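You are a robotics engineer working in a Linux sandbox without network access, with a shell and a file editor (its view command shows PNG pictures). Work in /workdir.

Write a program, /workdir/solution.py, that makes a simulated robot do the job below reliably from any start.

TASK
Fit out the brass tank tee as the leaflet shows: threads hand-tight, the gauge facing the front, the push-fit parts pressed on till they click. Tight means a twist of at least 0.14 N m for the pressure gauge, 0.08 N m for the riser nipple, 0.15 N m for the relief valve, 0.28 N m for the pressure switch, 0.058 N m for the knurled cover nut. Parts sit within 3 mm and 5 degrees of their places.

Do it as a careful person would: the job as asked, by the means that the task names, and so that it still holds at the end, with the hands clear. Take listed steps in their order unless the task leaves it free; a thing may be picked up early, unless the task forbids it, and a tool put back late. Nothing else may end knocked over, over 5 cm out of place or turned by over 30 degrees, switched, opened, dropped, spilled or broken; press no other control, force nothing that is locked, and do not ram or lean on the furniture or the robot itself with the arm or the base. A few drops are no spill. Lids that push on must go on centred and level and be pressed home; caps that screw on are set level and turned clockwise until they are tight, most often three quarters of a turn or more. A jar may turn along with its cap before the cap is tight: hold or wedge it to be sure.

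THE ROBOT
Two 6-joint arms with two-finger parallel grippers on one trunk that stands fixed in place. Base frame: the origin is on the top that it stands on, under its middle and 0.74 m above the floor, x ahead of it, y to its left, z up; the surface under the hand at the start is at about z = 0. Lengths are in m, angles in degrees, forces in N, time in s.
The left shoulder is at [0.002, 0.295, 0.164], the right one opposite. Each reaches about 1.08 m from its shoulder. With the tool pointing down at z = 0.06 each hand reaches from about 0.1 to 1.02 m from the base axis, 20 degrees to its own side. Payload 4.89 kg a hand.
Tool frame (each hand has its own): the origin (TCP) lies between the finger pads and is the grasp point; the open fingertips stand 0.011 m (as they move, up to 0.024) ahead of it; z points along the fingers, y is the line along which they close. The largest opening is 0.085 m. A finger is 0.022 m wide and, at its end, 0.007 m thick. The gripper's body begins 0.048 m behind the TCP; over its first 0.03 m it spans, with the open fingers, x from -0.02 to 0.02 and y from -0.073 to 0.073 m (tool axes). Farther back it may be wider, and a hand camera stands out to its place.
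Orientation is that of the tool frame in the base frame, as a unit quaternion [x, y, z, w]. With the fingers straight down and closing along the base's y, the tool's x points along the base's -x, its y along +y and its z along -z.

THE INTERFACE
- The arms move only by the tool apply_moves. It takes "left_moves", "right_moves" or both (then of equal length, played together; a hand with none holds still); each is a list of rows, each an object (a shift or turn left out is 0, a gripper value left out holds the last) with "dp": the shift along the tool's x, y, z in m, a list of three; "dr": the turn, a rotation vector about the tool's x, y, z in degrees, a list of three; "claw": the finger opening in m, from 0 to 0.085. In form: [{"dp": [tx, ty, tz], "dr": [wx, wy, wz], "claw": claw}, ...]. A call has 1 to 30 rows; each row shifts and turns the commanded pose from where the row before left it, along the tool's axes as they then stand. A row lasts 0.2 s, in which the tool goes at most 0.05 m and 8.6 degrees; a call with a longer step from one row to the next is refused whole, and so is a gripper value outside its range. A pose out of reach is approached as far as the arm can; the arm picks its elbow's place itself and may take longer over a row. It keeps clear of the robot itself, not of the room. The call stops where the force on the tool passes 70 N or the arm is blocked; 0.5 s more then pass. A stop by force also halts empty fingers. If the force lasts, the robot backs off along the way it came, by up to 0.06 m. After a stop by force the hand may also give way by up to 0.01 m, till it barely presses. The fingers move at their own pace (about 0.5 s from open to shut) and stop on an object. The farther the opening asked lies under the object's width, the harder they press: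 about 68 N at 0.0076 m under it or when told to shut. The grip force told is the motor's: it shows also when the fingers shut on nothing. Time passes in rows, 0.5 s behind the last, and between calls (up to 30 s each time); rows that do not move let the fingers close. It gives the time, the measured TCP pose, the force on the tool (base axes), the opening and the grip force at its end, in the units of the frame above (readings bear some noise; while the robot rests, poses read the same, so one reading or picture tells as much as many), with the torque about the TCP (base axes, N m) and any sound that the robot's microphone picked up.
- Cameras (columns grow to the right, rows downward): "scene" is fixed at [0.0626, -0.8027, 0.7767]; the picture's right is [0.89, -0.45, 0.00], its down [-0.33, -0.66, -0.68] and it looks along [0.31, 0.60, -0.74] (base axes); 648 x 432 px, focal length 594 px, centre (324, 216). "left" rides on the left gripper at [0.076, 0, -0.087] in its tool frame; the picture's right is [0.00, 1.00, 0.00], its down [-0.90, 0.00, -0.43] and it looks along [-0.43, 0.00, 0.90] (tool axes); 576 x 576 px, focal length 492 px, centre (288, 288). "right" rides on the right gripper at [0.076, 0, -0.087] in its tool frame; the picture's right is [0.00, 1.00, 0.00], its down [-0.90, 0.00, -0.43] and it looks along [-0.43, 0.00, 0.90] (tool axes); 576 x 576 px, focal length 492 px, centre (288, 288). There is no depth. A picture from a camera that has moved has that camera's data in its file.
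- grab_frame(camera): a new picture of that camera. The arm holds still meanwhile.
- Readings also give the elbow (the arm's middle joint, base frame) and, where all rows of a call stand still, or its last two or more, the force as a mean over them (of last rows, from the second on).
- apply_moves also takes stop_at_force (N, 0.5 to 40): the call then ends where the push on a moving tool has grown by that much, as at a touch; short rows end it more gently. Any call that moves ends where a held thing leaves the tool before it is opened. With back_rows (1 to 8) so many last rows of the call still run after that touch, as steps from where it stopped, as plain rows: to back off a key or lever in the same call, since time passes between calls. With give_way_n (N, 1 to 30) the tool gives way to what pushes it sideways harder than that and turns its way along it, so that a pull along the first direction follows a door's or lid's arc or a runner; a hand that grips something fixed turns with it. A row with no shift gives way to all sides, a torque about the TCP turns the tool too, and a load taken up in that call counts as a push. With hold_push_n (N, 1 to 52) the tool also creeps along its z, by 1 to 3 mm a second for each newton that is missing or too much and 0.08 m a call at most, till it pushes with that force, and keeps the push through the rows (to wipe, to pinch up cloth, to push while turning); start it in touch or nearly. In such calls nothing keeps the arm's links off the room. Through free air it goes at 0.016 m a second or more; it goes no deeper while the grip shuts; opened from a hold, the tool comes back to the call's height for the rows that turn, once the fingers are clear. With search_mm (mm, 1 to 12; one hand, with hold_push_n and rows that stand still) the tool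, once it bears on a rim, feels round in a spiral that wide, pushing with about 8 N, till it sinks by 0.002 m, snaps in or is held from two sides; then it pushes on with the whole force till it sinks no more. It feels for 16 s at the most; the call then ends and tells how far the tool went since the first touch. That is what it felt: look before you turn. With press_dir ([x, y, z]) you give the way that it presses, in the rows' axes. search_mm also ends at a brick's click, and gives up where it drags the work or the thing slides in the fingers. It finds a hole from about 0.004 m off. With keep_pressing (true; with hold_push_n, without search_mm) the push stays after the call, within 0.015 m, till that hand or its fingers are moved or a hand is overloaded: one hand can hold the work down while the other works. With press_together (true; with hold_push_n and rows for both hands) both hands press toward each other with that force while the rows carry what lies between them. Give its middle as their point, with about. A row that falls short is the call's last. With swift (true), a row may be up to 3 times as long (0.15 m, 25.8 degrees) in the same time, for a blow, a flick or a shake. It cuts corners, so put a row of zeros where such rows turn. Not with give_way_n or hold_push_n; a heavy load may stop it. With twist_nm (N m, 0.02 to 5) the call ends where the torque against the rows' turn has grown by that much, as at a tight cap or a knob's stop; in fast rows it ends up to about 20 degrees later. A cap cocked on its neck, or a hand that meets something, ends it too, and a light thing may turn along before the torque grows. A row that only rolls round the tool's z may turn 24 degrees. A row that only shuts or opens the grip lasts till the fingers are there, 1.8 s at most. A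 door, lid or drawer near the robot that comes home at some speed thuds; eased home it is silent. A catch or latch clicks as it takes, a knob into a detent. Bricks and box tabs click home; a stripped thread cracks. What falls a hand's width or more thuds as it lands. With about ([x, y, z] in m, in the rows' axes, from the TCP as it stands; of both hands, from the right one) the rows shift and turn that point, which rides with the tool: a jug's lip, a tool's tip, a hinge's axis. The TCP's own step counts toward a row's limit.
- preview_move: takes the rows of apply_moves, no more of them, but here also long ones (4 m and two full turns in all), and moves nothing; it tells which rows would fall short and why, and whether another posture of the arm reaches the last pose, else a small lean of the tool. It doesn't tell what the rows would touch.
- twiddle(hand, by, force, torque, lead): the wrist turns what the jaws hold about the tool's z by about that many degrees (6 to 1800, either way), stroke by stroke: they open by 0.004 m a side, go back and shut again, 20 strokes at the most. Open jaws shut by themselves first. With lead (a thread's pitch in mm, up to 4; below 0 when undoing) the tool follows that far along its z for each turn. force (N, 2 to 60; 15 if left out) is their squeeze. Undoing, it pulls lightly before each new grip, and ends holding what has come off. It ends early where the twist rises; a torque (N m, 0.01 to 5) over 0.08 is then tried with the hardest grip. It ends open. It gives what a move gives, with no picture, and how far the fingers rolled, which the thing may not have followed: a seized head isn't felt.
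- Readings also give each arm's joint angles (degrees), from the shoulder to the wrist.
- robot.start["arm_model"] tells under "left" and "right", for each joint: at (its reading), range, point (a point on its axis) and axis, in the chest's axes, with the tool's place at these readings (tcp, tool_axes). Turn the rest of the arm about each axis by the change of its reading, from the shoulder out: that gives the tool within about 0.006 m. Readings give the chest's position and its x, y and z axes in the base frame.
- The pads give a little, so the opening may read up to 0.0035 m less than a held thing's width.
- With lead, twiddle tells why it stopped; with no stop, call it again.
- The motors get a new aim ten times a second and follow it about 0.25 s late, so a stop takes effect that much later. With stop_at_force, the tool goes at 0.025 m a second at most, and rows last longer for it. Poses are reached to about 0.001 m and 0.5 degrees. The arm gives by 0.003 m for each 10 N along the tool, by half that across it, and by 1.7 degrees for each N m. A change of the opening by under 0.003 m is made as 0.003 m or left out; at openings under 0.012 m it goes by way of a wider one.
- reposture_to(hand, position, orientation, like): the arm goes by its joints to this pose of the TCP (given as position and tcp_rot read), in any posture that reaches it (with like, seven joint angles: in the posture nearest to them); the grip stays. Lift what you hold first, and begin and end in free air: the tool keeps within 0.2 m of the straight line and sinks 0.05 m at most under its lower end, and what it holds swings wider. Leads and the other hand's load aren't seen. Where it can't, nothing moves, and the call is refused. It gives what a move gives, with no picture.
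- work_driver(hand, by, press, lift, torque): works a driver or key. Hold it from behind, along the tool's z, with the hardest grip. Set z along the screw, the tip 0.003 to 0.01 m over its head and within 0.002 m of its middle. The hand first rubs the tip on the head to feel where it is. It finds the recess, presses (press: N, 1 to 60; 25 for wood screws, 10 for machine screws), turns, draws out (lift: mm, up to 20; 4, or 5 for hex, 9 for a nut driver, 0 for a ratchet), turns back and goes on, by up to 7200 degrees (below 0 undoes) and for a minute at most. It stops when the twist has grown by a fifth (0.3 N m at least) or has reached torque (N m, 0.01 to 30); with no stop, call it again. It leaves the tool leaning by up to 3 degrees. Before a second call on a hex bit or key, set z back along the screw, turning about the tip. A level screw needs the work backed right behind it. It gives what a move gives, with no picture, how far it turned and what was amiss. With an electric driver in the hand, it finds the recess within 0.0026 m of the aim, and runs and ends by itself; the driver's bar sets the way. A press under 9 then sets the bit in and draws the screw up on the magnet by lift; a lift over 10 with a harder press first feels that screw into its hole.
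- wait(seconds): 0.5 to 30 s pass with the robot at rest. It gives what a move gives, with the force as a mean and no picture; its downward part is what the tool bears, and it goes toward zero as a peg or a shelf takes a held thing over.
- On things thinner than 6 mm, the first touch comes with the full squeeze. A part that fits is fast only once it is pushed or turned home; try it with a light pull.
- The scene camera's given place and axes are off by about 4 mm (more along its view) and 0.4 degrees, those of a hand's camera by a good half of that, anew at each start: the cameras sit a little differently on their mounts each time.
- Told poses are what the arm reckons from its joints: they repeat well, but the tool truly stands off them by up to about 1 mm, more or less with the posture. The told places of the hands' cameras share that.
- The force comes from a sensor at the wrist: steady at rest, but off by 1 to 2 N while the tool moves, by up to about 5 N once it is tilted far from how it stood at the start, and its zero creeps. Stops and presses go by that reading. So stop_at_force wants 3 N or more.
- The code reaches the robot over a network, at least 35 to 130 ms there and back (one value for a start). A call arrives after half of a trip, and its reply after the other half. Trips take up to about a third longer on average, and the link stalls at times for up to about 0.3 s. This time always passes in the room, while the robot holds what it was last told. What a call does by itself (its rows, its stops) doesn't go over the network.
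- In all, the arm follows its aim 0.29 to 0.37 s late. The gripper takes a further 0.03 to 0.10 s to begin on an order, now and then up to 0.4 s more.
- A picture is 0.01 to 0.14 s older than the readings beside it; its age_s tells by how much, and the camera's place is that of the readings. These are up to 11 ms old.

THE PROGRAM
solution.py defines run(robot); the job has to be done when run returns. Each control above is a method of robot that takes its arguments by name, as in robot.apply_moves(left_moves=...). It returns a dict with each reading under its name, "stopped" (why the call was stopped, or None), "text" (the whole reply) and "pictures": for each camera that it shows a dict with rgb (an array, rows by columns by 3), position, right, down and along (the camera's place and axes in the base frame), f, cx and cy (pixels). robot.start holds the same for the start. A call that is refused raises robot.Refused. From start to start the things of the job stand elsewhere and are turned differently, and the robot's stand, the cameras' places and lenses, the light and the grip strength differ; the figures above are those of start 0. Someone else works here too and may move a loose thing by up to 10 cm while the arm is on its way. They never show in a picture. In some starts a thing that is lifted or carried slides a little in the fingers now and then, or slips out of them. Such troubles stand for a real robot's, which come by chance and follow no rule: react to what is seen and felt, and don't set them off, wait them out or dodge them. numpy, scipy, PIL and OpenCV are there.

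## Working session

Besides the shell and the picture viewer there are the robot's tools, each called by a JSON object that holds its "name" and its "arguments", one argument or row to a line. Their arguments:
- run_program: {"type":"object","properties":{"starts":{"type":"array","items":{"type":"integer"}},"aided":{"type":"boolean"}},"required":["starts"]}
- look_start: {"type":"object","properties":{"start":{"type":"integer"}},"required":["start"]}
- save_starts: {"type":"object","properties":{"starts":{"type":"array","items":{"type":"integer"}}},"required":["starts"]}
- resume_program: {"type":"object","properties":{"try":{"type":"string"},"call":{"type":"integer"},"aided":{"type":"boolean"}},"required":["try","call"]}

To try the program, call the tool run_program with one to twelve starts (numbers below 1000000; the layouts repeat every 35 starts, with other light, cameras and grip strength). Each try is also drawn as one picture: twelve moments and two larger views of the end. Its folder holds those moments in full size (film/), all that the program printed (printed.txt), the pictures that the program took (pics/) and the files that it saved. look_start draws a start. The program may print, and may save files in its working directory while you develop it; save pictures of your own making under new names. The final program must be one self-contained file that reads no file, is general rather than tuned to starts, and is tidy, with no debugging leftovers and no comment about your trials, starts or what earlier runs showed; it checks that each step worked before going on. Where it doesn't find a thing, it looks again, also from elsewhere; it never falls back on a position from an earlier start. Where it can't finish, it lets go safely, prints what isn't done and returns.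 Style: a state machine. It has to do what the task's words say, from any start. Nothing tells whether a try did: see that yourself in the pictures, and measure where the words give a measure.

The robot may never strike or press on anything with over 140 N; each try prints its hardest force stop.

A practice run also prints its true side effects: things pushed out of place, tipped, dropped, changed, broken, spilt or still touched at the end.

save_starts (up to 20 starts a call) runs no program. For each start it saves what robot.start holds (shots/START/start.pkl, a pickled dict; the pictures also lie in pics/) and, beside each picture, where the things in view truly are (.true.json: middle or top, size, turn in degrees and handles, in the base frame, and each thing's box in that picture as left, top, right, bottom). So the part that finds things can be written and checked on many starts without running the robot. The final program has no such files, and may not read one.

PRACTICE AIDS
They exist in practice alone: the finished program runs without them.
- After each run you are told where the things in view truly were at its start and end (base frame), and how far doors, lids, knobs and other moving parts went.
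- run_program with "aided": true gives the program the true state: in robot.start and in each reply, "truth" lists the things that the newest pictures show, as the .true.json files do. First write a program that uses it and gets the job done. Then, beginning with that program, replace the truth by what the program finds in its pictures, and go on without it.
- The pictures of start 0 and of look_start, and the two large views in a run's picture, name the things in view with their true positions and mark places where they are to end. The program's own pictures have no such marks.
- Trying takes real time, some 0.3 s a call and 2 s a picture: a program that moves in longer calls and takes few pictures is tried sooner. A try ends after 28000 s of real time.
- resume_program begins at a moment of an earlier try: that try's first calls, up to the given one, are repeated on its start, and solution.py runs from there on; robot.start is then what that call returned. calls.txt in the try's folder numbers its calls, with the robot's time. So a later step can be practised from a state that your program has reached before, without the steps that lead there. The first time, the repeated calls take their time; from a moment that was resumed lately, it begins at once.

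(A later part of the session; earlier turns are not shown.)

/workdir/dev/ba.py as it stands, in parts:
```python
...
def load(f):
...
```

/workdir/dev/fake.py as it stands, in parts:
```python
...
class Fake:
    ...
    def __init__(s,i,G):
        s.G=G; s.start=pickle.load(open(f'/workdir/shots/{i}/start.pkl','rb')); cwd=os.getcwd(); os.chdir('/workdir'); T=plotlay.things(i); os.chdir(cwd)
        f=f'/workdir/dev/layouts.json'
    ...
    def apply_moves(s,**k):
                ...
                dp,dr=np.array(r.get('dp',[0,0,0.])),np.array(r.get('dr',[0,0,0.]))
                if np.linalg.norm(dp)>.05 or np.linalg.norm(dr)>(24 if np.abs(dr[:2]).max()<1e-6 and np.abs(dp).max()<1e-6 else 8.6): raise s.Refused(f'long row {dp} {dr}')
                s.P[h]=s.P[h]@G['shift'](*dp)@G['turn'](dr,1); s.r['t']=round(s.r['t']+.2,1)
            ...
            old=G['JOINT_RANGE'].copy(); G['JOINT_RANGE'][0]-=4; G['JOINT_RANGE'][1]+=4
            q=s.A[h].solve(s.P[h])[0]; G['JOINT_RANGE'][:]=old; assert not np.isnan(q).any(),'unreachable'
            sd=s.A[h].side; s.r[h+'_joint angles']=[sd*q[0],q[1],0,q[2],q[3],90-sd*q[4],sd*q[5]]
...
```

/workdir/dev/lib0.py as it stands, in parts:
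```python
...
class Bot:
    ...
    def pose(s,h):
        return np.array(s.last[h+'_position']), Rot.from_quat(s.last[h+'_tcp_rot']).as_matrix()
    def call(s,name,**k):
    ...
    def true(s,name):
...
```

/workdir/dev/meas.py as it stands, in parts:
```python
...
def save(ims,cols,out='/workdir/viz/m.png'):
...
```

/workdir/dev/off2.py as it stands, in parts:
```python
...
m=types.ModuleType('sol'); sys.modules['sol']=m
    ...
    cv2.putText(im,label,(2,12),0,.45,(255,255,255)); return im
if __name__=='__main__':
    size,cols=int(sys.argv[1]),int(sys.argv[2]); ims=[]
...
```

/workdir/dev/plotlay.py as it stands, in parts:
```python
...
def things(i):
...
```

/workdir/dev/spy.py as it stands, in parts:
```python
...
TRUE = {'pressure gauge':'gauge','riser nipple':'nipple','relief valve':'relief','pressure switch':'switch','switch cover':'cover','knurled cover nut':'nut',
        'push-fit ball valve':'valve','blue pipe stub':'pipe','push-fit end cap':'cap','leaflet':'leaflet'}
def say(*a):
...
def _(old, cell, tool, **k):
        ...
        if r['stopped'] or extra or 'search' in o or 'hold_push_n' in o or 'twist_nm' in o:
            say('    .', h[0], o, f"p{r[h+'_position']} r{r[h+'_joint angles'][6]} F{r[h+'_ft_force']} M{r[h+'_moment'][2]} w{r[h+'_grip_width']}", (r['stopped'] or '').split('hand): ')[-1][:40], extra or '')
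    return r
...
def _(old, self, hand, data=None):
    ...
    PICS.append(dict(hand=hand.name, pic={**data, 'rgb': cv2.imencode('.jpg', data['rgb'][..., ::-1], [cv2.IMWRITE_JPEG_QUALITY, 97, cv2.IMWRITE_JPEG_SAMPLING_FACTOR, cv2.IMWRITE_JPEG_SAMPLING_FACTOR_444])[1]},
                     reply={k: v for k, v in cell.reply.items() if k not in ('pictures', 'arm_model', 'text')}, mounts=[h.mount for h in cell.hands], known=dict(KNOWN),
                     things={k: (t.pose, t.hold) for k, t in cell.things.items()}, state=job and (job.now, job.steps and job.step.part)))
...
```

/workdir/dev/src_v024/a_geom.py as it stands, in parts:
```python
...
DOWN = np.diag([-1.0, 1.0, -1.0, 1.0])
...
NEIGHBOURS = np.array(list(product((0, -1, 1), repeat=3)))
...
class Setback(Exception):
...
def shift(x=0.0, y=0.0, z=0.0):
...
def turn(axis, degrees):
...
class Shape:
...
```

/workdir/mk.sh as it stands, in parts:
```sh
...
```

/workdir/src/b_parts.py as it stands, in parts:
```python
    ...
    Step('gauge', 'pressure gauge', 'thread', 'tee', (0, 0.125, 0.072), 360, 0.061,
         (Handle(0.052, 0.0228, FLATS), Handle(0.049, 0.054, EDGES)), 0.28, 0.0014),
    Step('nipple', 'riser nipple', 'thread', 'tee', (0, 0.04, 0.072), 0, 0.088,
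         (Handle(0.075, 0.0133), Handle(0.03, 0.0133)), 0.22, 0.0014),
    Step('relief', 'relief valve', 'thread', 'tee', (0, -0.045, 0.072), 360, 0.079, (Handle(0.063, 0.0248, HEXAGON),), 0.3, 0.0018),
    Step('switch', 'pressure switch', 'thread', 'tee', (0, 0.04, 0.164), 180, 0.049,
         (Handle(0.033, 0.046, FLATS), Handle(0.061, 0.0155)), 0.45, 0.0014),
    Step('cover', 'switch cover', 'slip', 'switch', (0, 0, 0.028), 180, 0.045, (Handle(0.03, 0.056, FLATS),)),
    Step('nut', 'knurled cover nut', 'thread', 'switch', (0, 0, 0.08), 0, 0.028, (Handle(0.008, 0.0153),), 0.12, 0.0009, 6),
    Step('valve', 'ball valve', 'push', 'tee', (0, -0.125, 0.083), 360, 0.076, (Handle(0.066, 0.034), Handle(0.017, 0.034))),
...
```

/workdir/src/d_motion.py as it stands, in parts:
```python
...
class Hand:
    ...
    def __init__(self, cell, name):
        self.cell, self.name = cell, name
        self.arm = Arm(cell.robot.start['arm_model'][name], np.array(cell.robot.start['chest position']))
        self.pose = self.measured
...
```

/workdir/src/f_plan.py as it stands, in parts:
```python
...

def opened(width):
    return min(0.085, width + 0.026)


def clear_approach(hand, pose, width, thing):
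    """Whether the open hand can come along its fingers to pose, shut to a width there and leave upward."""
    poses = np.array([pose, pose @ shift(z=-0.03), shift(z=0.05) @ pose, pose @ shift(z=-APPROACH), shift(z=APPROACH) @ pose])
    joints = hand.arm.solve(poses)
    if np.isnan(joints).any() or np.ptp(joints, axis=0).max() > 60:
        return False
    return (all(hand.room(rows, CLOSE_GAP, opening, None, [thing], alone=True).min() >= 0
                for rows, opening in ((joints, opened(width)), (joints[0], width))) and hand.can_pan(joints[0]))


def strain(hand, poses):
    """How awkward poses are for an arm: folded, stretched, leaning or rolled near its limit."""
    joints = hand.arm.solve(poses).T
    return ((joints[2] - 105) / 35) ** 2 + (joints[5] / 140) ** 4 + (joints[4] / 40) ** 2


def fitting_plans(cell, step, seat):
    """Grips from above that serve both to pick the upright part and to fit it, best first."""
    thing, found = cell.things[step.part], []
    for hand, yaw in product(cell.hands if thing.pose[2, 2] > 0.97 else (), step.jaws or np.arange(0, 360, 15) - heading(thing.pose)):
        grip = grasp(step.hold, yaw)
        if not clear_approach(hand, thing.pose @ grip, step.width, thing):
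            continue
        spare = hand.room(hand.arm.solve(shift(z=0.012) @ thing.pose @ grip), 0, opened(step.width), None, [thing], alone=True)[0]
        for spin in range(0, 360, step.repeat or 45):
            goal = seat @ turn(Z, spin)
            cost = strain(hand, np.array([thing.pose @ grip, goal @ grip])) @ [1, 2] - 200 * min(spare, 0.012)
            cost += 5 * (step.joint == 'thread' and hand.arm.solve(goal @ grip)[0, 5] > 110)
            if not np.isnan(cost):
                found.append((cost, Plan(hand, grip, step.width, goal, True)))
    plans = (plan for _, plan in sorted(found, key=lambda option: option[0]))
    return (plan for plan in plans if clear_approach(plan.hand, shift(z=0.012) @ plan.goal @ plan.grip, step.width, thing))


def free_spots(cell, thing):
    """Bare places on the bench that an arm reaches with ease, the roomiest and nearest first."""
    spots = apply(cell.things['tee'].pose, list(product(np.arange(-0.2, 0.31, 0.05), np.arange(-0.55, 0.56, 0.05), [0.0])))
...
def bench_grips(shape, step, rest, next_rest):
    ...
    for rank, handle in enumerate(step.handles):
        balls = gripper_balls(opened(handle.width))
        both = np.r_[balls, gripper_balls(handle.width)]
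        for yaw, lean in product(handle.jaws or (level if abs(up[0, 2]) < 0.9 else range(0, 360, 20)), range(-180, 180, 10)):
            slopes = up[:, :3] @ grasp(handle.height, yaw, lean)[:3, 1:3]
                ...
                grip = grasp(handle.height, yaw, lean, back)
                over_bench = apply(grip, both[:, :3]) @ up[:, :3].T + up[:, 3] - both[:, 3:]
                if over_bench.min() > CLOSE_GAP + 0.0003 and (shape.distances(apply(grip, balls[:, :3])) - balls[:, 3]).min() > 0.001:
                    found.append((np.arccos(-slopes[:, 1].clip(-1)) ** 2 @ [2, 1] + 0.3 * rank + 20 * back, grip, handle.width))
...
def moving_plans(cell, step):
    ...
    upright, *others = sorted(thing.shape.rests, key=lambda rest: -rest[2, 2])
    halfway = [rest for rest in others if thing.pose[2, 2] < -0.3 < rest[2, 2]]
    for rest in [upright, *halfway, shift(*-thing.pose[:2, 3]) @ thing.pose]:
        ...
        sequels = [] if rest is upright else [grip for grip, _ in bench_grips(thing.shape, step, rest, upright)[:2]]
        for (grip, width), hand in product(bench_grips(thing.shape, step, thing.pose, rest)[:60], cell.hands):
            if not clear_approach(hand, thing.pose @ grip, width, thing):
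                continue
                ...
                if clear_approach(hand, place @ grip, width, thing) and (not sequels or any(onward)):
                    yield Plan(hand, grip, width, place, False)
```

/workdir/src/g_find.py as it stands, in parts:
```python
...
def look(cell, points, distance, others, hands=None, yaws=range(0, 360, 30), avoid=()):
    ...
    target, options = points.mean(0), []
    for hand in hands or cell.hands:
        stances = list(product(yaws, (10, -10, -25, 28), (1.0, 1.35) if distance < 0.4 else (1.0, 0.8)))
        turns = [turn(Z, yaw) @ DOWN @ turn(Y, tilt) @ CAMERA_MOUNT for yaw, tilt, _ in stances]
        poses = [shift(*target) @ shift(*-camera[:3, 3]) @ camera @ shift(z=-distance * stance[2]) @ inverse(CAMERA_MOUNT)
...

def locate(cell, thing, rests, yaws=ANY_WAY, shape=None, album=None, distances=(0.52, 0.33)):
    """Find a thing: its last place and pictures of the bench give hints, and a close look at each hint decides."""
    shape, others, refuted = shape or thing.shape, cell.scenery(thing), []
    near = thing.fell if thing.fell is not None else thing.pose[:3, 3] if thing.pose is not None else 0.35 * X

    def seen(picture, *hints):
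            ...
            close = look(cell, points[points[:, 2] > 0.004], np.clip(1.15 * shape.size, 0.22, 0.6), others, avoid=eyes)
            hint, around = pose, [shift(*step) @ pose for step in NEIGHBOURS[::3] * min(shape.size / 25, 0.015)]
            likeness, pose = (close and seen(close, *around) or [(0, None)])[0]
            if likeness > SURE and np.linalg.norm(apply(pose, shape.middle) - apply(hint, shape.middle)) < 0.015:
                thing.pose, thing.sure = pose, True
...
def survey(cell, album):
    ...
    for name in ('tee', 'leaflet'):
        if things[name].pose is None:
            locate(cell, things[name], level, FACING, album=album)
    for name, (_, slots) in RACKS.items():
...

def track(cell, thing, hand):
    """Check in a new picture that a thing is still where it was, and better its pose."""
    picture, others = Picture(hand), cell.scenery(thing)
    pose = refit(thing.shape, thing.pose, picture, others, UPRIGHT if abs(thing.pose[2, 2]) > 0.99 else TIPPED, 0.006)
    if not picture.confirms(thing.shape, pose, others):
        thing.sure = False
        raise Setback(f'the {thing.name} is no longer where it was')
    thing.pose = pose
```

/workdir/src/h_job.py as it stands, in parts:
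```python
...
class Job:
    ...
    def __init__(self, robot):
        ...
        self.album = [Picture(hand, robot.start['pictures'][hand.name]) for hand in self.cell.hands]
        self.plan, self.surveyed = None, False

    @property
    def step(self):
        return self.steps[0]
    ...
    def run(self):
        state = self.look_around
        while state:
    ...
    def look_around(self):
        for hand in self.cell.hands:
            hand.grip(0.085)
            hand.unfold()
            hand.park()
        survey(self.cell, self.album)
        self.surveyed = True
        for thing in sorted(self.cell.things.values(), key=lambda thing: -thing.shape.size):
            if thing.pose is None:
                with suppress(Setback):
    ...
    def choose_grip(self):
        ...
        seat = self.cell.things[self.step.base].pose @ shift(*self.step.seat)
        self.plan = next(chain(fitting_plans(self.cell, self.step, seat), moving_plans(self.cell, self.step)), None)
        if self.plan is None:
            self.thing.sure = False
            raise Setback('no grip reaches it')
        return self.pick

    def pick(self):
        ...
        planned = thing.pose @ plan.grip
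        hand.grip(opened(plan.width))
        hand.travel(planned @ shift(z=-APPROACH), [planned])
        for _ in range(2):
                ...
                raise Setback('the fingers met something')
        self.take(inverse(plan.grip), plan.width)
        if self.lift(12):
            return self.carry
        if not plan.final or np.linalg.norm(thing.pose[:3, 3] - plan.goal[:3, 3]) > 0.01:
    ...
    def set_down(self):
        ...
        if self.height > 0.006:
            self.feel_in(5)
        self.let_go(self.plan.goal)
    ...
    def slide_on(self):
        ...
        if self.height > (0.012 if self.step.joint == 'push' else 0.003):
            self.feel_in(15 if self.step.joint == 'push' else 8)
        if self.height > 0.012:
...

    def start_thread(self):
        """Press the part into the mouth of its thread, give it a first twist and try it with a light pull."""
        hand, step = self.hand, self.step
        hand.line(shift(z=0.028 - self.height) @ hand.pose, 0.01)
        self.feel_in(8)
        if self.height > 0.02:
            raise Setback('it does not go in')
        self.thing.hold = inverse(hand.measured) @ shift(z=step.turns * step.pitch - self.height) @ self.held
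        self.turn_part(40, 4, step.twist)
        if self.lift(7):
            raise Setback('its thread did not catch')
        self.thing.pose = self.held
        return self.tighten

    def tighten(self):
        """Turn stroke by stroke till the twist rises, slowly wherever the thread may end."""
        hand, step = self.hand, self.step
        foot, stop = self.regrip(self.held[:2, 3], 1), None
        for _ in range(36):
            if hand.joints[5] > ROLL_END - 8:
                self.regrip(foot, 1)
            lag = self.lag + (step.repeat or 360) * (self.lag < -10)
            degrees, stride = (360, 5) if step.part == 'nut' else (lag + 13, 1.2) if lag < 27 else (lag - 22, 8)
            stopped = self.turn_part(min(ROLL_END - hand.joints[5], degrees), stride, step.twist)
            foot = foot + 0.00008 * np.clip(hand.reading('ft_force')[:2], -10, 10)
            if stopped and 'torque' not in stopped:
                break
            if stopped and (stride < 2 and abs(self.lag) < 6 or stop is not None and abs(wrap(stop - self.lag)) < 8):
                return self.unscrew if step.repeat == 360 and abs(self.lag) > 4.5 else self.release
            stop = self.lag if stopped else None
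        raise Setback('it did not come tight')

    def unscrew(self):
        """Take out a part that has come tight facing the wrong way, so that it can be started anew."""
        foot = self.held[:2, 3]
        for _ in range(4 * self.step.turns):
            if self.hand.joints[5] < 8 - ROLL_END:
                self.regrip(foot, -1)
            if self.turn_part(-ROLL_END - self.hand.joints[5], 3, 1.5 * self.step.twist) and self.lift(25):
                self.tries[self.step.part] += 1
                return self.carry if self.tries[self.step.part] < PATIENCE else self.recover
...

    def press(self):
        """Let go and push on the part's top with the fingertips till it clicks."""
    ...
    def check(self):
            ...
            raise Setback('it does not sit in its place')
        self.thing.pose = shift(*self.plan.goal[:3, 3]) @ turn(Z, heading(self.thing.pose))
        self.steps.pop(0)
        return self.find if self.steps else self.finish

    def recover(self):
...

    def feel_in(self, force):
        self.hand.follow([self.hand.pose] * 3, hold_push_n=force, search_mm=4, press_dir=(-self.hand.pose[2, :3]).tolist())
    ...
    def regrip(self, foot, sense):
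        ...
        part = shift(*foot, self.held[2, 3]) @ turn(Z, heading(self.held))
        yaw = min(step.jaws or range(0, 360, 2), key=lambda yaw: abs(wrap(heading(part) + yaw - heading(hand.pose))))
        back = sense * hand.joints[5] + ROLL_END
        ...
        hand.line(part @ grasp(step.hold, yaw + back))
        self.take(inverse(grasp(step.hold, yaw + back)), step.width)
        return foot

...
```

```bash
cd /workdir; cp -r src dev/src_v027; python3 - <<'E'
import re
def sub(f,a,b,n=1):
    s=open(f).read(); assert s.count(a)>=1,(f,a); open(f,'w').write(s.replace(a,b) if n==0 else s.replace(a,b,n))
f='src/b_parts.py'
sub(f,"Handle(0.049, 0.054, EDGES)), 0.28,","Handle(0.049, 0.054, EDGES)), 0.32,")
sub(f,"Handle(0.03, 0.0133)), 0.22,","Handle(0.03, 0.0133)), 0.17,")
sub(f,"HEXAGON),), 0.3, 0.0018","HEXAGON),), 0.33, 0.0018")
sub(f,"0.0155)), 0.45,","0.0155)), 0.48,")
f='src/f_plan.py'
s=open(f).read()
a=s.index("def opened(width)"); b=s.index("def free_spots")
s=s[:a]+'''def opened(width):
    return min(0.085, width + 0.018)


def enfolds(shape, handle, grip):
    """Whether the open fingers pass round a part, and meet nothing over or under the handle as they shut."""
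    apart = np.array([abs(solid.pose[2, 3] - handle.height) > np.abs(solid.pose[2, :3]) @ solid.half for solid in shape.solids])
    wide, shut = (shape.distances(apply(grip, balls[:, :3])) - balls[:, 3]
                  for balls in (gripper_balls(opened(handle.width)), gripper_balls(handle.width + 0.004)))
    return wide.min() > 0.001 and (shut[apart] > 0).all()


def clear_approach(hand, pose, width, thing):
    """Whether the open hand can come along its fingers to pose, shut to a width there and leave upward."""
    poses = np.array([pose, pose @ shift(z=-0.03), shift(z=0.05) @ pose, pose @ shift(z=-APPROACH), shift(z=APPROACH) @ pose])
    joints = hand.arm.solve(poses)
    if np.isnan(joints).any() or np.ptp(joints, axis=0).max() > 60:
        return False
    return (all(hand.room(rows, CLOSE_GAP, opening, None, [thing], alone=True).min() >= 0
                for rows, opening in ((joints, opened(width)), (joints[0], width))) and hand.can_pan(joints[0]))


def strain(hand, poses):
    """How awkward poses are for an arm: folded, stretched, leaning or rolled near its limit."""
    joints = hand.arm.solve(poses).T
    return ((joints[2] - 105) / 35) ** 2 + (joints[5] / 140) ** 4 + (joints[4] / 40) ** 2


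def fitting_plans(cell, step, seat):
    """Grips from above that serve both to pick the upright part and to fit it: straight ones first, then leaning ones."""
    thing, handle = cell.things[step.part], step.handles[0]
    for leans in ((0,), (-10, 10), (-20, 20), (-30, 30)) if thing.pose[2, 2] > 0.97 else ():
        found = []
        for hand, lean, yaw in product(cell.hands, leans, step.jaws or np.arange(0, 360, 15) - heading(thing.pose)):
            grip = grasp(handle.height, yaw, lean, step.hold - handle.height)
            if lean and not enfolds(thing.shape, handle, grip) or not clear_approach(hand, thing.pose @ grip, step.width, thing):
                continue
            spare = hand.room(hand.arm.solve(shift(z=0.012) @ thing.pose @ grip), 0, opened(step.width), None, [thing], alone=True)[0]
            for spin in range(0, 360, step.repeat or 45):
                goal = seat @ turn(Z, spin)
                cost = strain(hand, np.array([thing.pose @ grip, goal @ grip])) @ [1, 2] - 200 * min(spare, 0.012)
                cost += 5 * (step.joint == 'thread' and hand.arm.solve(goal @ grip)[0, 5] > 140)
                if not np.isnan(cost):
                    found.append((cost, Plan(hand, grip, step.width, goal, True), grasp(step.hold, yaw)))
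        for _, plan, straight in sorted(found, key=lambda option: option[0]):
            if all(clear_approach(plan.hand, shift(z=0.012) @ plan.goal @ grip, step.width, thing) for grip in (plan.grip, straight)):
                yield plan


'''+s[b:]
s=s.replace('''        balls = gripper_balls(opened(handle.width))
        both = np.r_[balls, gripper_balls(handle.width)]
''','''        balls = np.r_[gripper_balls(opened(handle.width)), gripper_balls(handle.width)]
''').replace('''apply(grip, both[:, :3]) @ up[:, :3].T + up[:, 3] - both[:, 3:]''','''apply(grip, balls[:, :3]) @ up[:, :3].T + up[:, 3] - balls[:, 3:]''').replace(
'''(shape.distances(apply(grip, balls[:, :3])) - balls[:, 3]).min() > 0.001:''','''enfolds(shape, handle, grip):''')
s=s.replace('''        for (grip, width), hand in product(bench_grips(thing.shape, step, thing.pose, rest)[:60], cell.hands):
''','''        for (grip, width), hand in product(bench_grips(thing.shape, step, thing.pose, rest)[:60], hands):
''').replace('''    halfway = [rest''','''    hands = sorted(cell.hands, key=lambda hand: abs(np.linalg.norm(thing.pose[:3, 3] - hand.arm.foot) - 0.5))
    halfway = [rest''').replace('''                    yield Plan(hand, grip, width, place, False)
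''','''                    yield Plan(hand, grip, width, place, False)
                    break
''')
open(f,'w').write(s)

f='src/g_find.py'
sub(f,'''    for hand in hands or cell.hands:
        stances = list(product(yaws, (10, -10, -25, 28), (1.0, 1.35) if distance < 0.4 else (1.0, 0.8)))
''','''    scales = (1.0, 1.35) if distance < 0.4 else (1.0, 0.8)
    for hand in hands or cell.hands:
        stances = [*product(yaws, (10, -10, -25, 28), scales), *product(yaws, (-50, -10, 28), [1.9] * (distance < 0.25))]
''')
sub(f,'''    """Find a thing: its last place and pictures of the bench give hints, and a close look at each hint decides."""''',
'''    """Find a thing: its last place and pictures of the bench give hints, and a close look at each hint decides.

    Returns the picture that decided.
    """''')
sub(f,'''            hint, around = pose, [shift(*step) @ pose for step in NEIGHBOURS[::3] * min(shape.size / 25, 0.015)]
            likeness, pose = (close and seen(close, *around) or [(0, None)])[0]
''','''            if close is None and likeness > SURE and thing.pose is None:
                thing.pose = pose
                raise Setback(f'the {thing.name} cannot be seen from close by')
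            hint, (likeness, pose) = pose, (close and seen(close, *around(shape, pose)) or [(0, None)])[0]
''')
sub(f,'''def locate(''','''def around(shape, pose):
    return [shift(*step) @ pose for step in NEIGHBOURS[::3] * min(shape.size / 25, 0.015)]


def locate(''')
sub(f,'''        if things[name].pose is None:
            locate(cell, things[name], level, FACING, album=album)''','''        if not things[name].sure:
            locate(cell, things[name], level, FACING, album=album)''')
sub(f,'''        if things[name].pose is None:
            locate(cell, things[name], level, FACING, loaded_rack(name), album)''','''        if not things[name].sure:
            locate(cell, things[name], level, FACING, loaded_rack(name), album)''')
s=open(f).read(); a=s.index("def track(")
s=s[:a]+'''def track(cell, thing, hand):
    """Check in a new picture that a thing is still where it was, and better its pose."""
    picture, others, shape = Picture(hand), cell.scenery(thing), thing.shape
    spread = UPRIGHT if abs(thing.pose[2, 2]) > 0.99 else TIPPED
    pose = refit(shape, thing.pose, picture, others, spread, 0.006)
    if picture.likeness(shape, pose, others) < SURE:
        fits = [fit(shape, start, [picture], others, spread, 0.002) for start in around(shape, thing.pose)]
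        pose = max(pose, *fits, key=lambda fitted: picture.likeness(shape, fitted, others) + 0.3 * picture.support(shape, fitted, others))
    if not picture.confirms(shape, pose, others):
        thing.sure = False
        raise Setback(f'the {thing.name} is no longer where it was')
    thing.pose = pose
'''
open(f,'w').write(s)

f='src/h_job.py'
sub(f,"        self.plan, self.surveyed = None, False\n","        self.plan, self.surveyed = None, False\n        self.failed = []   # hands and tool poses with which a pick went wrong\n        self.unloaded = 0  # the torque reading with open fingers\n")
sub(f,'''        self.plan = next(chain(fitting_plans(self.cell, self.step, seat), moving_plans(self.cell, self.step)), None)
        if self.plan is None:
            self.thing.sure = False
            raise Setback('no grip reaches it')
        return self.pick
''','''        for plan in chain(fitting_plans(self.cell, self.step, seat), moving_plans(self.cell, self.step)):
            errors = [deviation(pose, self.thing.pose @ plan.grip) for hand, pose in self.failed if hand is plan.hand]
            if all(np.linalg.norm(error[:3]) > 0.006 or np.linalg.norm(error[3:]) > 25 for error in errors):
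                self.plan = plan
                return self.pick
        self.thing.sure, self.failed = False, []
        raise Setback('no grip reaches it')
''')
sub(f,'''        hand.grip(opened(plan.width))
        hand.travel(planned @''','''        self.failed.append((hand, planned))
        hand.grip(opened(plan.width))
        hand.travel(planned @''')
sub(f,'''        self.take(inverse(plan.grip), plan.width)
''','''        self.take(inverse(plan.grip), plan.width)
        self.failed.pop()
''')
s=open(f).read(); a=s.index("    def start_thread"); b=s.index("    def press(")
s=s[:a]+'''    def start_thread(self):
        """Press the part into the mouth of its thread, give it a first twist and try it with a pull; search if it comes free."""
        hand, step = self.hand, self.step
        entry = shift(z=0.028) @ self.plan.goal @ inverse(self.thing.hold)
        for search in (False, True):
            hand.line(entry, 0.015)
            self.push(8, search)
            if self.height < 0.02 and not self.turn_part(14, 2, 0.3) and not self.lift(18):
                self.thing.hold = inverse(hand.pose) @ shift(z=step.turns * step.pitch - self.height) @ self.held
                self.thing.pose = self.held
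                return self.tighten
        raise Setback('its thread did not catch')

    def tighten(self):
        """Turn stroke by stroke, slowly wherever the thread may end; from a stop on, by degrees till the twist stays up."""
        hand, step = self.hand, self.step
        foot, creeping = self.regrip(self.held[:2, 3], 1), 0
        for _ in range(80):
            if hand.joints[5] > ROLL_END - 4:
                self.regrip(foot, 1)
            if creeping:
                self.turn_part(1 + 2 * (step.part == 'nut'), 3)
                creeping -= 1
            else:
                lag = self.lag + (step.repeat or 360) * (self.lag < -10)
                degrees, stride = (360, 5) if step.part == 'nut' else (lag + 13, 1.2) if lag < 27 else (lag - 22, 8)
                creeping = 12 * bool(self.turn_part(min(ROLL_END - hand.joints[5], degrees), stride, 0.7 * step.twist))
                foot = foot + 0.00008 * np.clip(hand.reading('ft_force')[:2], -10, 10)
            if hand.reading('moment')[2] - self.unloaded > step.twist:
                return self.unscrew if step.repeat == 360 and abs(self.lag) > 4.5 else self.release
        raise Setback('it did not come tight')

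    def unscrew(self):
        """Take out a part that has come tight facing the wrong way, so that it can be started anew."""
        foot = self.held[:2, 3]
        for _ in range(2 * self.step.turns):
            self.regrip(foot, -1)
            self.turn_part(-ROLL_END - self.hand.joints[5], 3, 1.5 * self.step.twist)
            if self.lift(25):
                self.tries[self.step.part] += 1
                return self.carry if self.tries[self.step.part] < PATIENCE else self.recover
        raise Setback('it does not come out again')

'''+s[b:]
s=s.replace("self.feel_in(5)","self.push(5, True)").replace("self.feel_in(15 if self.step.joint == 'push' else 8)","self.push(15 if self.step.joint == 'push' else 8, True)")
a=s.index("    def feel_in"); b=s.index("        yaw = min(step.jaws")
s=s[:a]+'''    def push(self, force, search):
        """Press the held part straight down, with or without feeling round for the way in."""
        options = {'hold_push_n': force, 'press_dir': (-self.hand.pose[2, :3]).tolist(), **({'search_mm': 4} if search else {})}
        self.hand.follow([self.hand.pose] * (3 if search else 16), **options)

    def turn_part(self, degrees, stride, twist=None):
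        """Turn the held part clockwise along its thread, till the torque has grown by twist. Returns why it was stopped, or None."""
        axis, tool = self.hand.pose @ self.thing.hold, inverse(self.thing.hold)
        angles = np.linspace(0, degrees, int(np.ceil(abs(degrees) / stride)) + 1)[1:]
        poses = [axis @ shift(z=-self.step.pitch * angle / 360) @ turn(Z, -angle) @ tool for angle in angles]
        return self.hand.follow(poses, **({'twist_nm': max(twist, 0.1)} if twist else {}))

    def regrip(self, foot, sense):
        """Open, roll the wrist back against the sense of turning to where the part can be held again, and shut on its axis."""
        hand, step = self.hand, self.step
        rise = np.clip((hand.pose @ self.thing.hold - self.plan.goal)[2, 3], 0, step.turns * step.pitch)
        part = shift(*foot, self.plan.goal[2, 3] + rise) @ turn(Z, heading(self.held))
'''+s[b:]
s=s.replace('''        self.take(inverse(grasp(step.hold, yaw + back)), step.width)
''','''        self.unloaded = hand.reading('moment')[2]
        self.take(inverse(grasp(step.hold, yaw + back)), step.width)
''')
s=s.replace('''        self.thing.pose = shift(*self.plan.goal[:3, 3]) @ turn(Z, heading(self.thing.pose))
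        self.steps.pop(0)
''','''        self.thing.pose = shift(*self.plan.goal[:3, 3]) @ turn(Z, heading(self.thing.pose))
        self.steps.pop(0)
        self.failed = []
''')
s=s.replace('''        for hand in self.cell.hands:
            with suppress(Setback):
                hand.park()
        print(''','''        for hand in self.cell.hands:
            with suppress(Setback):
                if hand.load:
                    hand.line(shift(z=-hand.pose[2, 3]) @ hand.pose, 0.005, stop_at_force=4)
                    self.let_go(self.held)
                    hand.line(hand.pose @ shift(z=-APPROACH), 0.02)
                hand.park()
        print(''')
open(f,'w').write(s)
E
cat > dev/psim.py <<'E'
"""Planning-only stand-in: kinematics and truth, no contact, no pictures.  psim.py layouts... | r<seed>..."""
import sys; sys.argv,ARGS=sys.argv[:1],sys.argv[1:]
from off2 import *
import json, traceback
NAMES={'switch cover':'cover','knurled cover nut':'nut','push-fit ball valve':'valve','push-fit end cap':'cap','leaflet':'leaflet','blue pipe stub':'pipe'}
def layout(i):
    T={}
    for f in glob.glob(f'/workdir/shots/{i}/pics/*.true.json'):
        for t in json.load(open(f))['things']:
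            if t['name'] in NAMES: T[NAMES[t['name']]]=t
    p=T['pipe']['centre']; tee=shift(round((p[0]-.411)/.05)*.05+.3165,round((p[1]+.29)/.05)*.05); W={'tee':tee}
    for r,(c,slots) in RACKS.items():
        W[r]=tee@shift(.03,.29 if 'left' in r else -.29)
        for k,s in slots.items(): W[k]=W[r]@s
    for k in('cover','nut','cap'):
        if k in T: W[k]=shift(*T[k]['centre'][:2])@turn(Z,T[k]['yaw']+90)
    t=T.get('leaflet'); W['leaflet']=shift(t['centre'][0]-.007,t['centre'][1]+.004)@turn(Z,t['yaw']+90) if t else tee@shift(.23)
    if 'valve' in T:
        t=T['valve']; rest=min(SHAPES['valve'].rests,key=lambda r:np.linalg.norm(r[2,:3]-[-.25,.97,0])); r=turn(Z,t['yaw']+90-heading(rest))@rest
        W['valve']=shift(*(t['centre'][:2]-apply(r,SHAPES['valve'].middle)[:2]))@r
    return W
def scatter(W,k,rng,rest=None,near=None,gap=.02):
    others=Shape(ROOM[1:]+[s for n,p in W.items() if n!=k for s in SHAPES[n].placed(p)]); sh=SHAPES[k]
    while True:
        xy=rng.uniform([0,-.7],[.57,.51]) if near is None else near+rng.normal(size=2)*.08
        p=shift(*xy)@turn(Z,rng.uniform(0,360))@(sh.rests[0] if rest is None else rest)
        if others.distances(apply(p,sh.corners)).min()>gap and xy[0]>-.02: W[k]=p; return
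class Fake:
    class Refused(Exception): pass
    def __init__(s,i,W):
        s.start=pickle.load(open(f'/workdir/shots/{i}/start.pkl','rb')); s.r={**s.start,'text':'','stopped':None}; s.W=W; s.worst=(1,); s.job=None
        s.A={h:Arm(s.start['arm_model'][h],np.array(s.start['chest position'])) for h in('left','right')}; s.P={}
        for h in s.A:
            s.P[h]=shift(*s.r[h+'_position']); s.P[h][:3,:3]=Rotation.from_quat(s.r[h+'_tcp_rot']).as_matrix()
    def put(s,h):
        old=JOINT_RANGE.copy(); JOINT_RANGE[0]-=8; JOINT_RANGE[1]+=8; q=s.A[h].solve(s.P[h])[0]; JOINT_RANGE[:]=old
        assert not np.isnan(q).any(),'unreachable'
        s.r[h+'_joint angles']=s.A[h].reading(q).tolist(); s.r[h+'_position']=s.P[h][:3,3].tolist(); s.r[h+'_tcp_rot']=Rotation.from_matrix(s.P[h][:3,:3]).as_quat().tolist(); return q
    def reposture_to(s,hand,position,like,orientation):
        s.P[hand]=shift(*position); s.P[hand][:3,:3]=Rotation.from_quat(orientation).as_matrix(); s.put(hand); return dict(s.r)
    def apply_moves(s,**k):
        for h in s.A:
            Q=[]; rows=k.get(h+'_moves') or []
            for r in rows:
                dp,dr=np.array(r.get('dp',[0,0,0.])),np.array(r.get('dr',[0,0,0.]))
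                if np.linalg.norm(dp)>.05 or np.linalg.norm(dr)>(24 if np.abs(dr[:2]).max()<1e-3 else 8.6): raise s.Refused(f'long row {dp} {dr}')
                s.P[h]=s.P[h]@shift(*dp)@turn(dr,1); s.r['t']+=.2
                if 'claw' in r: s.r[h+'_grip_width']=r['claw'] or .02
                elif r: Q.append(s.put(h))
            if Q and s.job:
                hand=next(x for x in s.job.cell.hands if x.name==h); me=s.job.steps and s.job.step.part
                O=Shape(ROOM+[x for n,p in s.W.items() if not(n==me and s.job.plan) for x in SHAPES[n].placed(p)]); c,r=hand.balls(Q); c,r=c[:,8:],r[8:]
                d=O.distances(c.reshape(-1,3)).min(0).reshape(len(Q),-1)-r
                s.worst=min(s.worst,(round(d.min(),4),s.job.now,me,h,int(d.min(0).argmin())+8))
        s.r['t']+=.5; return dict(s.r)
class Pic(View):
    def __init__(s,hand,data=None): super().__init__(hand,hand.joints)
    def likeness(s,*a): return 1
    confirms=likeness
def f_locate(cell,thing,rests,yaws=None,shape=None,album=None,distances=None):
    shape=shape or thing.shape; pose=cell.robot.W[thing.name]; pts=apply(pose,shape.skin(shape.size/7)[0])
    close=m.look(cell,pts[pts[:,2]>.004],np.clip(1.15*shape.size,.22,.6),cell.scenery(thing)); thing.pose=pose
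    if close is None: raise Setback(f'no look at {thing.name}')
    thing.sure=True
m.Picture,m.locate,m.track,m.refit=Pic,f_locate,lambda *a:0,lambda sh,p,*a:p
m.calibrate=lambda hand:hand.cell.things['tee'].pose
LOGS=[]; m.print=lambda t:LOGS.append(t)
class J(Job):
    def take(s,hold,width): s.hand.grip(width); s.thing.hold,s.hand.load=hold,s.thing
    def let_go(s,pose): super().let_go(pose); s.cell.robot.W[s.step.part]=pose
    def lower(s): s.hand.line(s.plan.goal@inverse(s.thing.hold)); s.hand.clicked=True
    def start_thread(s): s.lower(); s.turn_part(14,2); s.regrip(s.held[:2,3],1); s.turn_part(ROLL_END-s.hand.joints[5],8); s.regrip(s.held[:2,3],1); s.turn_part(s.lag%(s.step.repeat or 1)+.1,8); return s.release
    def pick(s):
        lean=round(np.degrees(np.arccos(-(s.thing.pose@s.plan.grip)[2,2].clip(-1,1))))
        if lean or not s.plan.final: LOGS.append(f"[{s.step.part} {s.hand.name[0]}{'' if s.plan.final else ' move'} {lean}]")
        return super().pick()
    def run(s):
        state=s.look_around; s.slow=(0,)
        while state:
            s.now=state.__name__; t=time.time()
            try: state=state()
            except Setback as e:
                LOGS.append(f'{s.step.part}/{s.now}: {e}'); s.tries[s.step.part]+=1
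                if os.environ.get('HALT'): raise
                state=s.recover if s.tries[s.step.part]<m.PATIENCE+3 else s.finish
            if s.now!='look_around': s.slow=max(s.slow,(round(time.time()-t),s.now))
m.PATIENCE=5
def play(i,W):
    LOGS.clear(); r=Fake(i,W); t=time.time(); r.job=job=J(r); globals()['JOB']=job
    try: job.run()
    except AssertionError as e: LOGS.append(f'{job.now} {job.step.part} {e}')
    out=[l for k,l in enumerate(LOGS) if l not in LOGS[:k] and not l.startswith('All')]
    return f"t{r.r['t']:.0f} cpu{time.time()-t:.0f}"+(f' slow{job.slow}' if job.slow[0]>6 else '')+(f' gap{r.worst}' if r.worst[0]<.0005 else '')+' '+' '.join(out)
def world(a):
    rng=np.random.default_rng(int(a.lstrip('r'))); i=int(a.lstrip('r'))%35; W=layout(i)
    for k in('cover','nut','cap','valve'):
        if k not in W or a[0]=='r': scatter(W,k,rng,SHAPES[k].rests[1] if k=='valve' else None,gap=.04)
    return i,W
if __name__=='__main__':
    for a in ARGS: print(a,play(*world(a)),flush=True)
E
cd dev; time python3 psim.py 0 5
```

```text
Traceback (most recent call last):
  File "/workdir/dev/psim.py", line 100, in <module>
    for a in ARGS: print(a,play(*world(a)),flush=True)
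                           ~~~~^^^^^^^^^^^
  File "/workdir/dev/psim.py", line 90, in play
    try: job.run()
         ~~~~~~~^^
  File "/workdir/dev/psim.py", line 81, in run
    try: state=state()
               ~~~~~^^
  File "/workdir/src/h_job.py", line 66, in look_around
    survey(self.cell, self.album)
    ~~~~~~^^^^^^^^^^^^^^^^^^^^^^^
  File "/workdir/src/g_find.py", line 131, in survey
    locate(cell, things[name], level, FACING, album=album)
    ~~~~~~^^^^^^^^^^^^^^^^^^^^^^^^^^^^^^^^^^^^^^^^^^^^^^^^
  File "/workdir/dev/psim.py", line 62, in f_locate
    close=m.look(cell,pts[pts[:,2]>.004],np.clip(1.15*shape.size,.22,.6),cell.scenery(thing)); thing.pose=pose
  File "/workdir/src/g_find.py", line 13, in look
    stances = [*product(yaws, (10, -10, -25, 28), scales), *product(yaws, (-50, -10, 28), [1.9] * (distance < 0.25))]
                                                                                          ~~~~~~^~~~~~~~~~~~~~~~~~~
TypeError: can't multiply sequence by non-int of type 'numpy.bool'

real	0m1.110s
user	0m0.696s
sys	0m0.197s
```

```bash
cd /workdir; sed -i 's/\[1.9\] \* (distance < 0.25))\]/[1.9] if distance < 0.25 else [])]/' src/g_find.py; cd dev; time (python3 psim.py $(seq 0 2 34) > /tmp/pa.txt 2>&1 & python3 psim.py $(seq 1 2 33) > /tmp/pb.txt 2>&1; wait); sort -n /tmp/pa.txt /tmp/pb.txt | cut -c1-330
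```

```text
0 t410 cpu33 [switch r 10] [valve r move 30] cap/pick: no free way for the right arm Not done: end cap
1 t460 cpu11 [valve l move 0] [valve l move 30] [cap l 10]
2 t253 cpu7 cover/choose_grip: no grip reaches it Not done: switch cover, knurled cover nut, ball valve, blue pipe, end cap
3 t445 cpu10 [nut r 10] [valve l move 30]
4 t240 cpu8 [switch l 10] cover/choose_grip: no grip reaches it Not done: switch cover, knurled cover nut, ball valve, blue pipe, end cap
5 t264 cpu8 [switch l 10] nut/find: no look at nut Not done: knurled cover nut, ball valve, blue pipe, end cap
6 t288 cpu58 slow(21, 'carry') [switch r 10] [cover r 20] cover/pick: no free way for the right arm [cover r move 20] cover/carry: no free way for the right arm Not done: switch cover, knurled cover nut, ball valve, blue pipe, end cap
7 t459 cpu12 gap(np.float64(-0.0359), 'look_around', 'gauge', 'left', 39) [valve l move 0] [valve l move 30]
8 t426 cpu13 [nut l 10] [valve l move 30]
9 t440 cpu29 [valve l move 30] cap/choose_grip: no grip reaches it Not done: end cap
10 t440 cpu9 [switch l 10] [cover r 10] [valve l move 30]
11 t459 cpu11 gap(np.float64(-0.0319), 'look_around', 'gauge', 'left', 38) [valve l move 0] [valve l move 30]
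12 t372 cpu52 slow(13, 'carry') [valve r move 10] valve/carry: no free way for the right arm Not done: ball valve, blue pipe, end cap
13 t360 cpu65 slow(19, 'carry') [switch l 10] [nut r 20] [valve r move 0] valve/carry: no free way for the right arm Not done: ball valve, blue pipe, end cap
14 t247 cpu8 [switch l 10] cover/choose_grip: no grip reaches it Not done: switch cover, knurled cover nut, ball valve, blue pipe, end cap
15 t434 cpu8 [valve l move 30]
16 t456 cpu9 [switch l 10] [valve l move 0] [valve l move 30]
17 t239 cpu8 gap(np.float64(-0.0366), 'look_around', 'gauge', 'right', 38) cover/choose_grip: no grip reaches it Not done: switch cover, knurled cover nut, ball valve, blue pipe, end cap
18 t384 cpu39 slow(11, 'carry') [switch l 10] [valve r move 0] valve/pick: no free way for the right arm [valve r move 10] valve/carry: no free way for the right arm [valve r move 30] Not done: ball valve, blue pipe, end cap
19 t452 cpu17 [switch l 10] [cover r 10] [valve r move 30]
20 t453 cpu8 [valve r move 40] [cap l 10]
21 t442 cpu11 gap(np.float64(-0.0321), 'look_around', 'gauge', 'left', 38) [valve l move 30]
22 t465 cpu9 gap(np.float64(-0.0441), 'look_around', 'gauge', 'right', 39) [cover l 10] [nut l 10] [valve l move 0] [valve l move 30]
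23 t445 cpu13 [nut l 20] [valve l move 30] [cap l 10]
24 t491 cpu25 [switch l 10] [cover r 30] [nut l 10] nut/pick: no free way for the left arm [valve r move 0] [valve l move 30] [cap l 10]
25 t459 cpu16 [nut l 10] nut/pick: no free way for the left arm [valve l move 10] [valve l move 30]
26 t447 cpu9 [valve l move 30]
27 t478 cpu11 [switch r 10] [nut r 10] [valve l move 0] [valve l move 30]
28 t383 cpu25 slow(8, 'pick') gap(np.float64(-0.0028), 'look_around', 'gauge', 'left', 38) [valve l move 0] [valve r move 30] valve/pick: no free way for the right arm [valve l move 30] Not done: ball valve, blue pipe, end cap
29 t318 cpu9 gap(np.float64(-0.0123), 'look_around', 'gauge', 'right', 38) [switch l 10] valve/choose_grip: no grip reaches it Not done: ball valve, blue pipe, end cap
30 t477 cpu10 [cover r 20] [nut r 10] [valve l move 0] [valve l move 30]
31 t458 cpu9 [valve l move 30]
32 t434 cpu13 [switch l 10] [valve l move 30]
33 t465 cpu14 [valve r move 10] valve/pick: no free way for the right arm [valve l move 10] [valve l move 30]
34 t417 cpu11 [nut r 10] [valve r move 30]
real	5m45.190s
user	9m32.294s
sys	0m16.318s
```

```bash
cd /workdir/dev; cat > t4.py <<'E'
import sys; A=sys.argv[1:]
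from psim import *
import cv2
ims=[]
for a in A:
    i,W=world(a); seen=layout(i); S=230; im=np.full((int(.95*S),int(1.6*S),3),255,np.uint8)
    px=lambda P:np.c_[(.8-P[:,1])*S,(.8-P[:,0])*S].astype(np.int32)
    for s in ROOM[4:]: cv2.fillConvexPoly(im,cv2.convexHull(px(Shape([s]).corners)),(90,90,90))
    for k,p in W.items():
        col={'cover':(0,0,255),'nut':(255,0,0),'cap':(0,170,0),'valve':(255,0,255),'leaflet':(200,200,200)}.get(k,(200,160,90) if 'rack' in k or k=='tee' else (60,60,60))
        cv2.fillConvexPoly(im,cv2.convexHull(px(apply(p,SHAPES[k].corners))),col)
    cv2.putText(im,a+' '+' '.join(k for k in W if k not in seen),(2,12),0,.45,(0,0,0)); cv2.rectangle(im,(0,0),im.shape[1::-1],(0,0,0),2); ims.append(im)
save(ims,4)
E
python3 t4.py 0 2 4 5 6 9 12 13 14 17 18 28 29 7 22 25
```

```text
(no output)
```

View /workdir/viz/m.png

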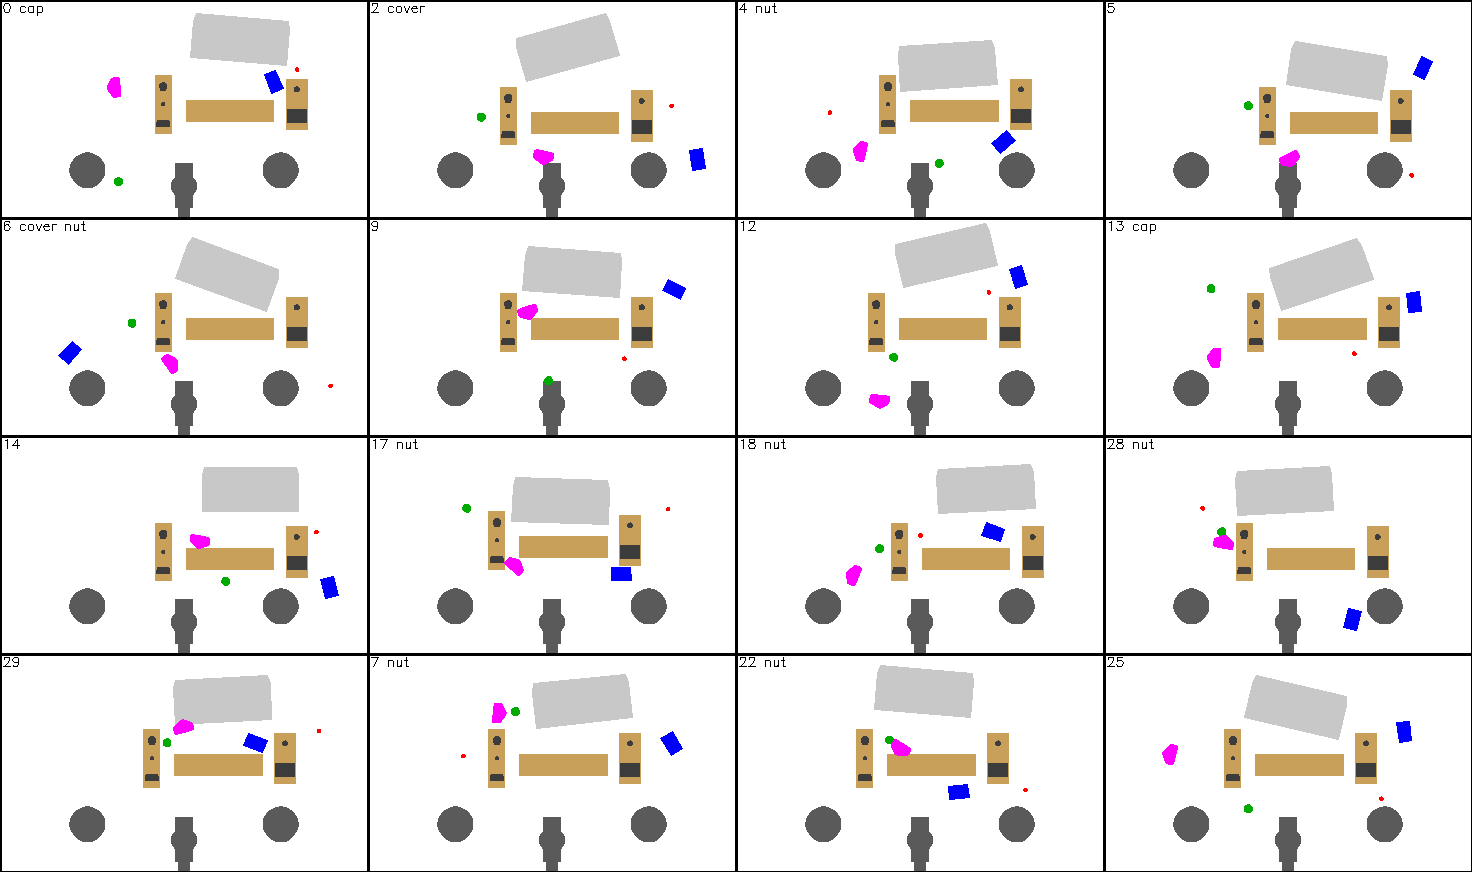

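```bash
cd /workdir; cat > dev/exp_fold.py <<'E'

# ---- experiment: how near to its own column does an arm reach?
def _look(job):
    cell = job.cell; JOINT_RANGE[1, 2] = 164
    for hand in cell.hands: hand.grip(0.085); hand.unfold(); hand.park()
    for hand, bearing in zip(cell.hands, (95, -95)):
        for z, yaw in ((0.05, 0), (0.05, 90), (0.1, 180), (0.03, 270)):
            at = lambda r: shift(*hand.arm.foot[:2], z) @ turn(Z, bearing) @ shift(r) @ turn(Z, yaw + 20) @ DOWN
            try: hand.travel(at(0.32))
            except Setback as e: say('skip', e); continue
            for r in np.arange(0.28, 0.15, -0.015):
                j = hand.arm.solve(at(r))[0]
                if np.isnan(j).any(): break
                s = hand.line(at(r)); err = deviation(at(r), hand.measured)
                say(hand.name[0], z, yaw, f'r{r:.3f} elbow {j[2]:.0f}/{hand.joints[2]:.0f} room {hand.room(j, 0.0015, alone=True)[0] * 1000:.0f} err {np.linalg.norm(err[:3]) * 1000:.1f}', s or '', np.round(hand.reading('ft_force')))
                if s or np.linalg.norm(err[:3]) > 0.004: break
            hand.line(at(0.32))
        hand.park()
    for h, p in ((0, shift(.2, .12, .2) @ turn(Z, 30) @ DOWN @ turn(Y, -20)), (1, shift(.2, -.12, .2) @ turn(Z, -30) @ DOWN @ turn(Y, -20))):
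        look(cell, np.array([[0.07, 0, 0.03], [0.1, 0.03, 0], [0.1, -0.03, 0]]), 0.3, Shape(ROOM[:1]), [cell.hands[h]], (0, 30, -30, 60, -60))
    job.steps.clear()
_look.__name__ = 'look_around'; Job.look_around = _look
E
./mk.sh dev/spy.py dev/exp_fold.py
```

```text
(no output)
```

{"name": "run_program", "arguments": {
  "starts": [9],
  "aided": true
}}

```text
start 9: the program ran to its end; ended at 32 s after 14 calls; force stops 0; side effects: none; picture: runs/028_start9/film.png
truly, at the start (base frame, m): switch cover middle [0.489, -0.531, 0.026], turned -117.0 degrees; pressure gauge middle [0.267, 0.19, 0.067], turned -90.0 degrees; relief valve middle [0.423, 0.19, 0.067], turned -90.0 degrees; riser nipple middle [0.346, 0.19, 0.057], turned -90.0 degrees; pressure switch middle [0.296, -0.39, 0.064], turned -90.0 degrees; knurled cover nut middle [0.188, -0.314, 0.008], turned -122.0 degrees; push-fit ball valve middle [0.394, 0.105, 0.019], turned -162.0 degrees; blue pipe stub middle [0.411, -0.39, 0.061], turned -90.0 degrees; push-fit end cap middle [0.093, 0.015, 0.016], turned 22.0 degrees; leaflet middle [0.572, -0.094, 0.133], turned -94.0 degrees
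truly, at the end (base frame, m): switch cover middle [0.489, -0.531, 0.026], turned -117.0 degrees; pressure gauge middle [0.267, 0.19, 0.067], turned -90.0 degrees; relief valve middle [0.423, 0.19, 0.067], turned -90.0 degrees; riser nipple middle [0.346, 0.19, 0.057], turned -90.0 degrees; pressure switch middle [0.296, -0.39, 0.064], turned -90.0 degrees; knurled cover nut middle [0.188, -0.314, 0.008], turned -122.0 degrees; push-fit ball valve middle [0.394, 0.105, 0.019], turned -162.0 degrees; blue pipe stub middle [0.411, -0.39, 0.061], turned -90.0 degrees; push-fit end cap middle [0.093, 0.015, 0.016], turned 22.0 degrees
```

```bash
cd /workdir; cat runs/028_start9/log.txt | cut -c1-200; cat runs/028_start9/printed.txt
```

```text
skip no free way for the left arm
skip no free way for the left arm
skip out of reach of the left arm
skip no free way for the left arm
skip no free way for the right arm
skip no free way for the right arm
skip no free way for the right arm
skip no free way for the right arm
END {'cover': 'true [0.489, -0.531, 0.026] y-27 t0 z0.0', 'gauge': 'true [0.267, 0.19, 0.067] y0 t0 z0.029', 'relief': 'true [0.423, 0.19, 0.067] y0 t0 z0.029', 'nipple': 'true [0.346, 0.19, 0.057] y0
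```

```bash
cd /workdir; python3 - <<'E'
s=open('dev/exp_fold.py').read()
s=s.replace("    for hand in cell.hands: hand.grip(0.085)","""    T = cell.things; T['tee'].pose = shift(.3165, -.1); T['leaflet'].pose = shift(.565, -.09); T['cover'].pose = shift(.489, -.531)
    for r, (c, slots) in RACKS.items():
        T[r].pose = T['tee'].pose @ shift(.03, .29 if 'left' in r else -.29)
        for k, p in slots.items(): T[k].pose = T[r].pose @ p
    for hand in cell.hands: hand.grip(0.085)""").replace("zip(cell.hands, (95, -95))","zip(cell.hands, (60, -100))")
open('dev/exp_fold.py','w').write(s)
E
./mk.sh dev/spy.py dev/exp_fold.py
```

```text
(no output)
```

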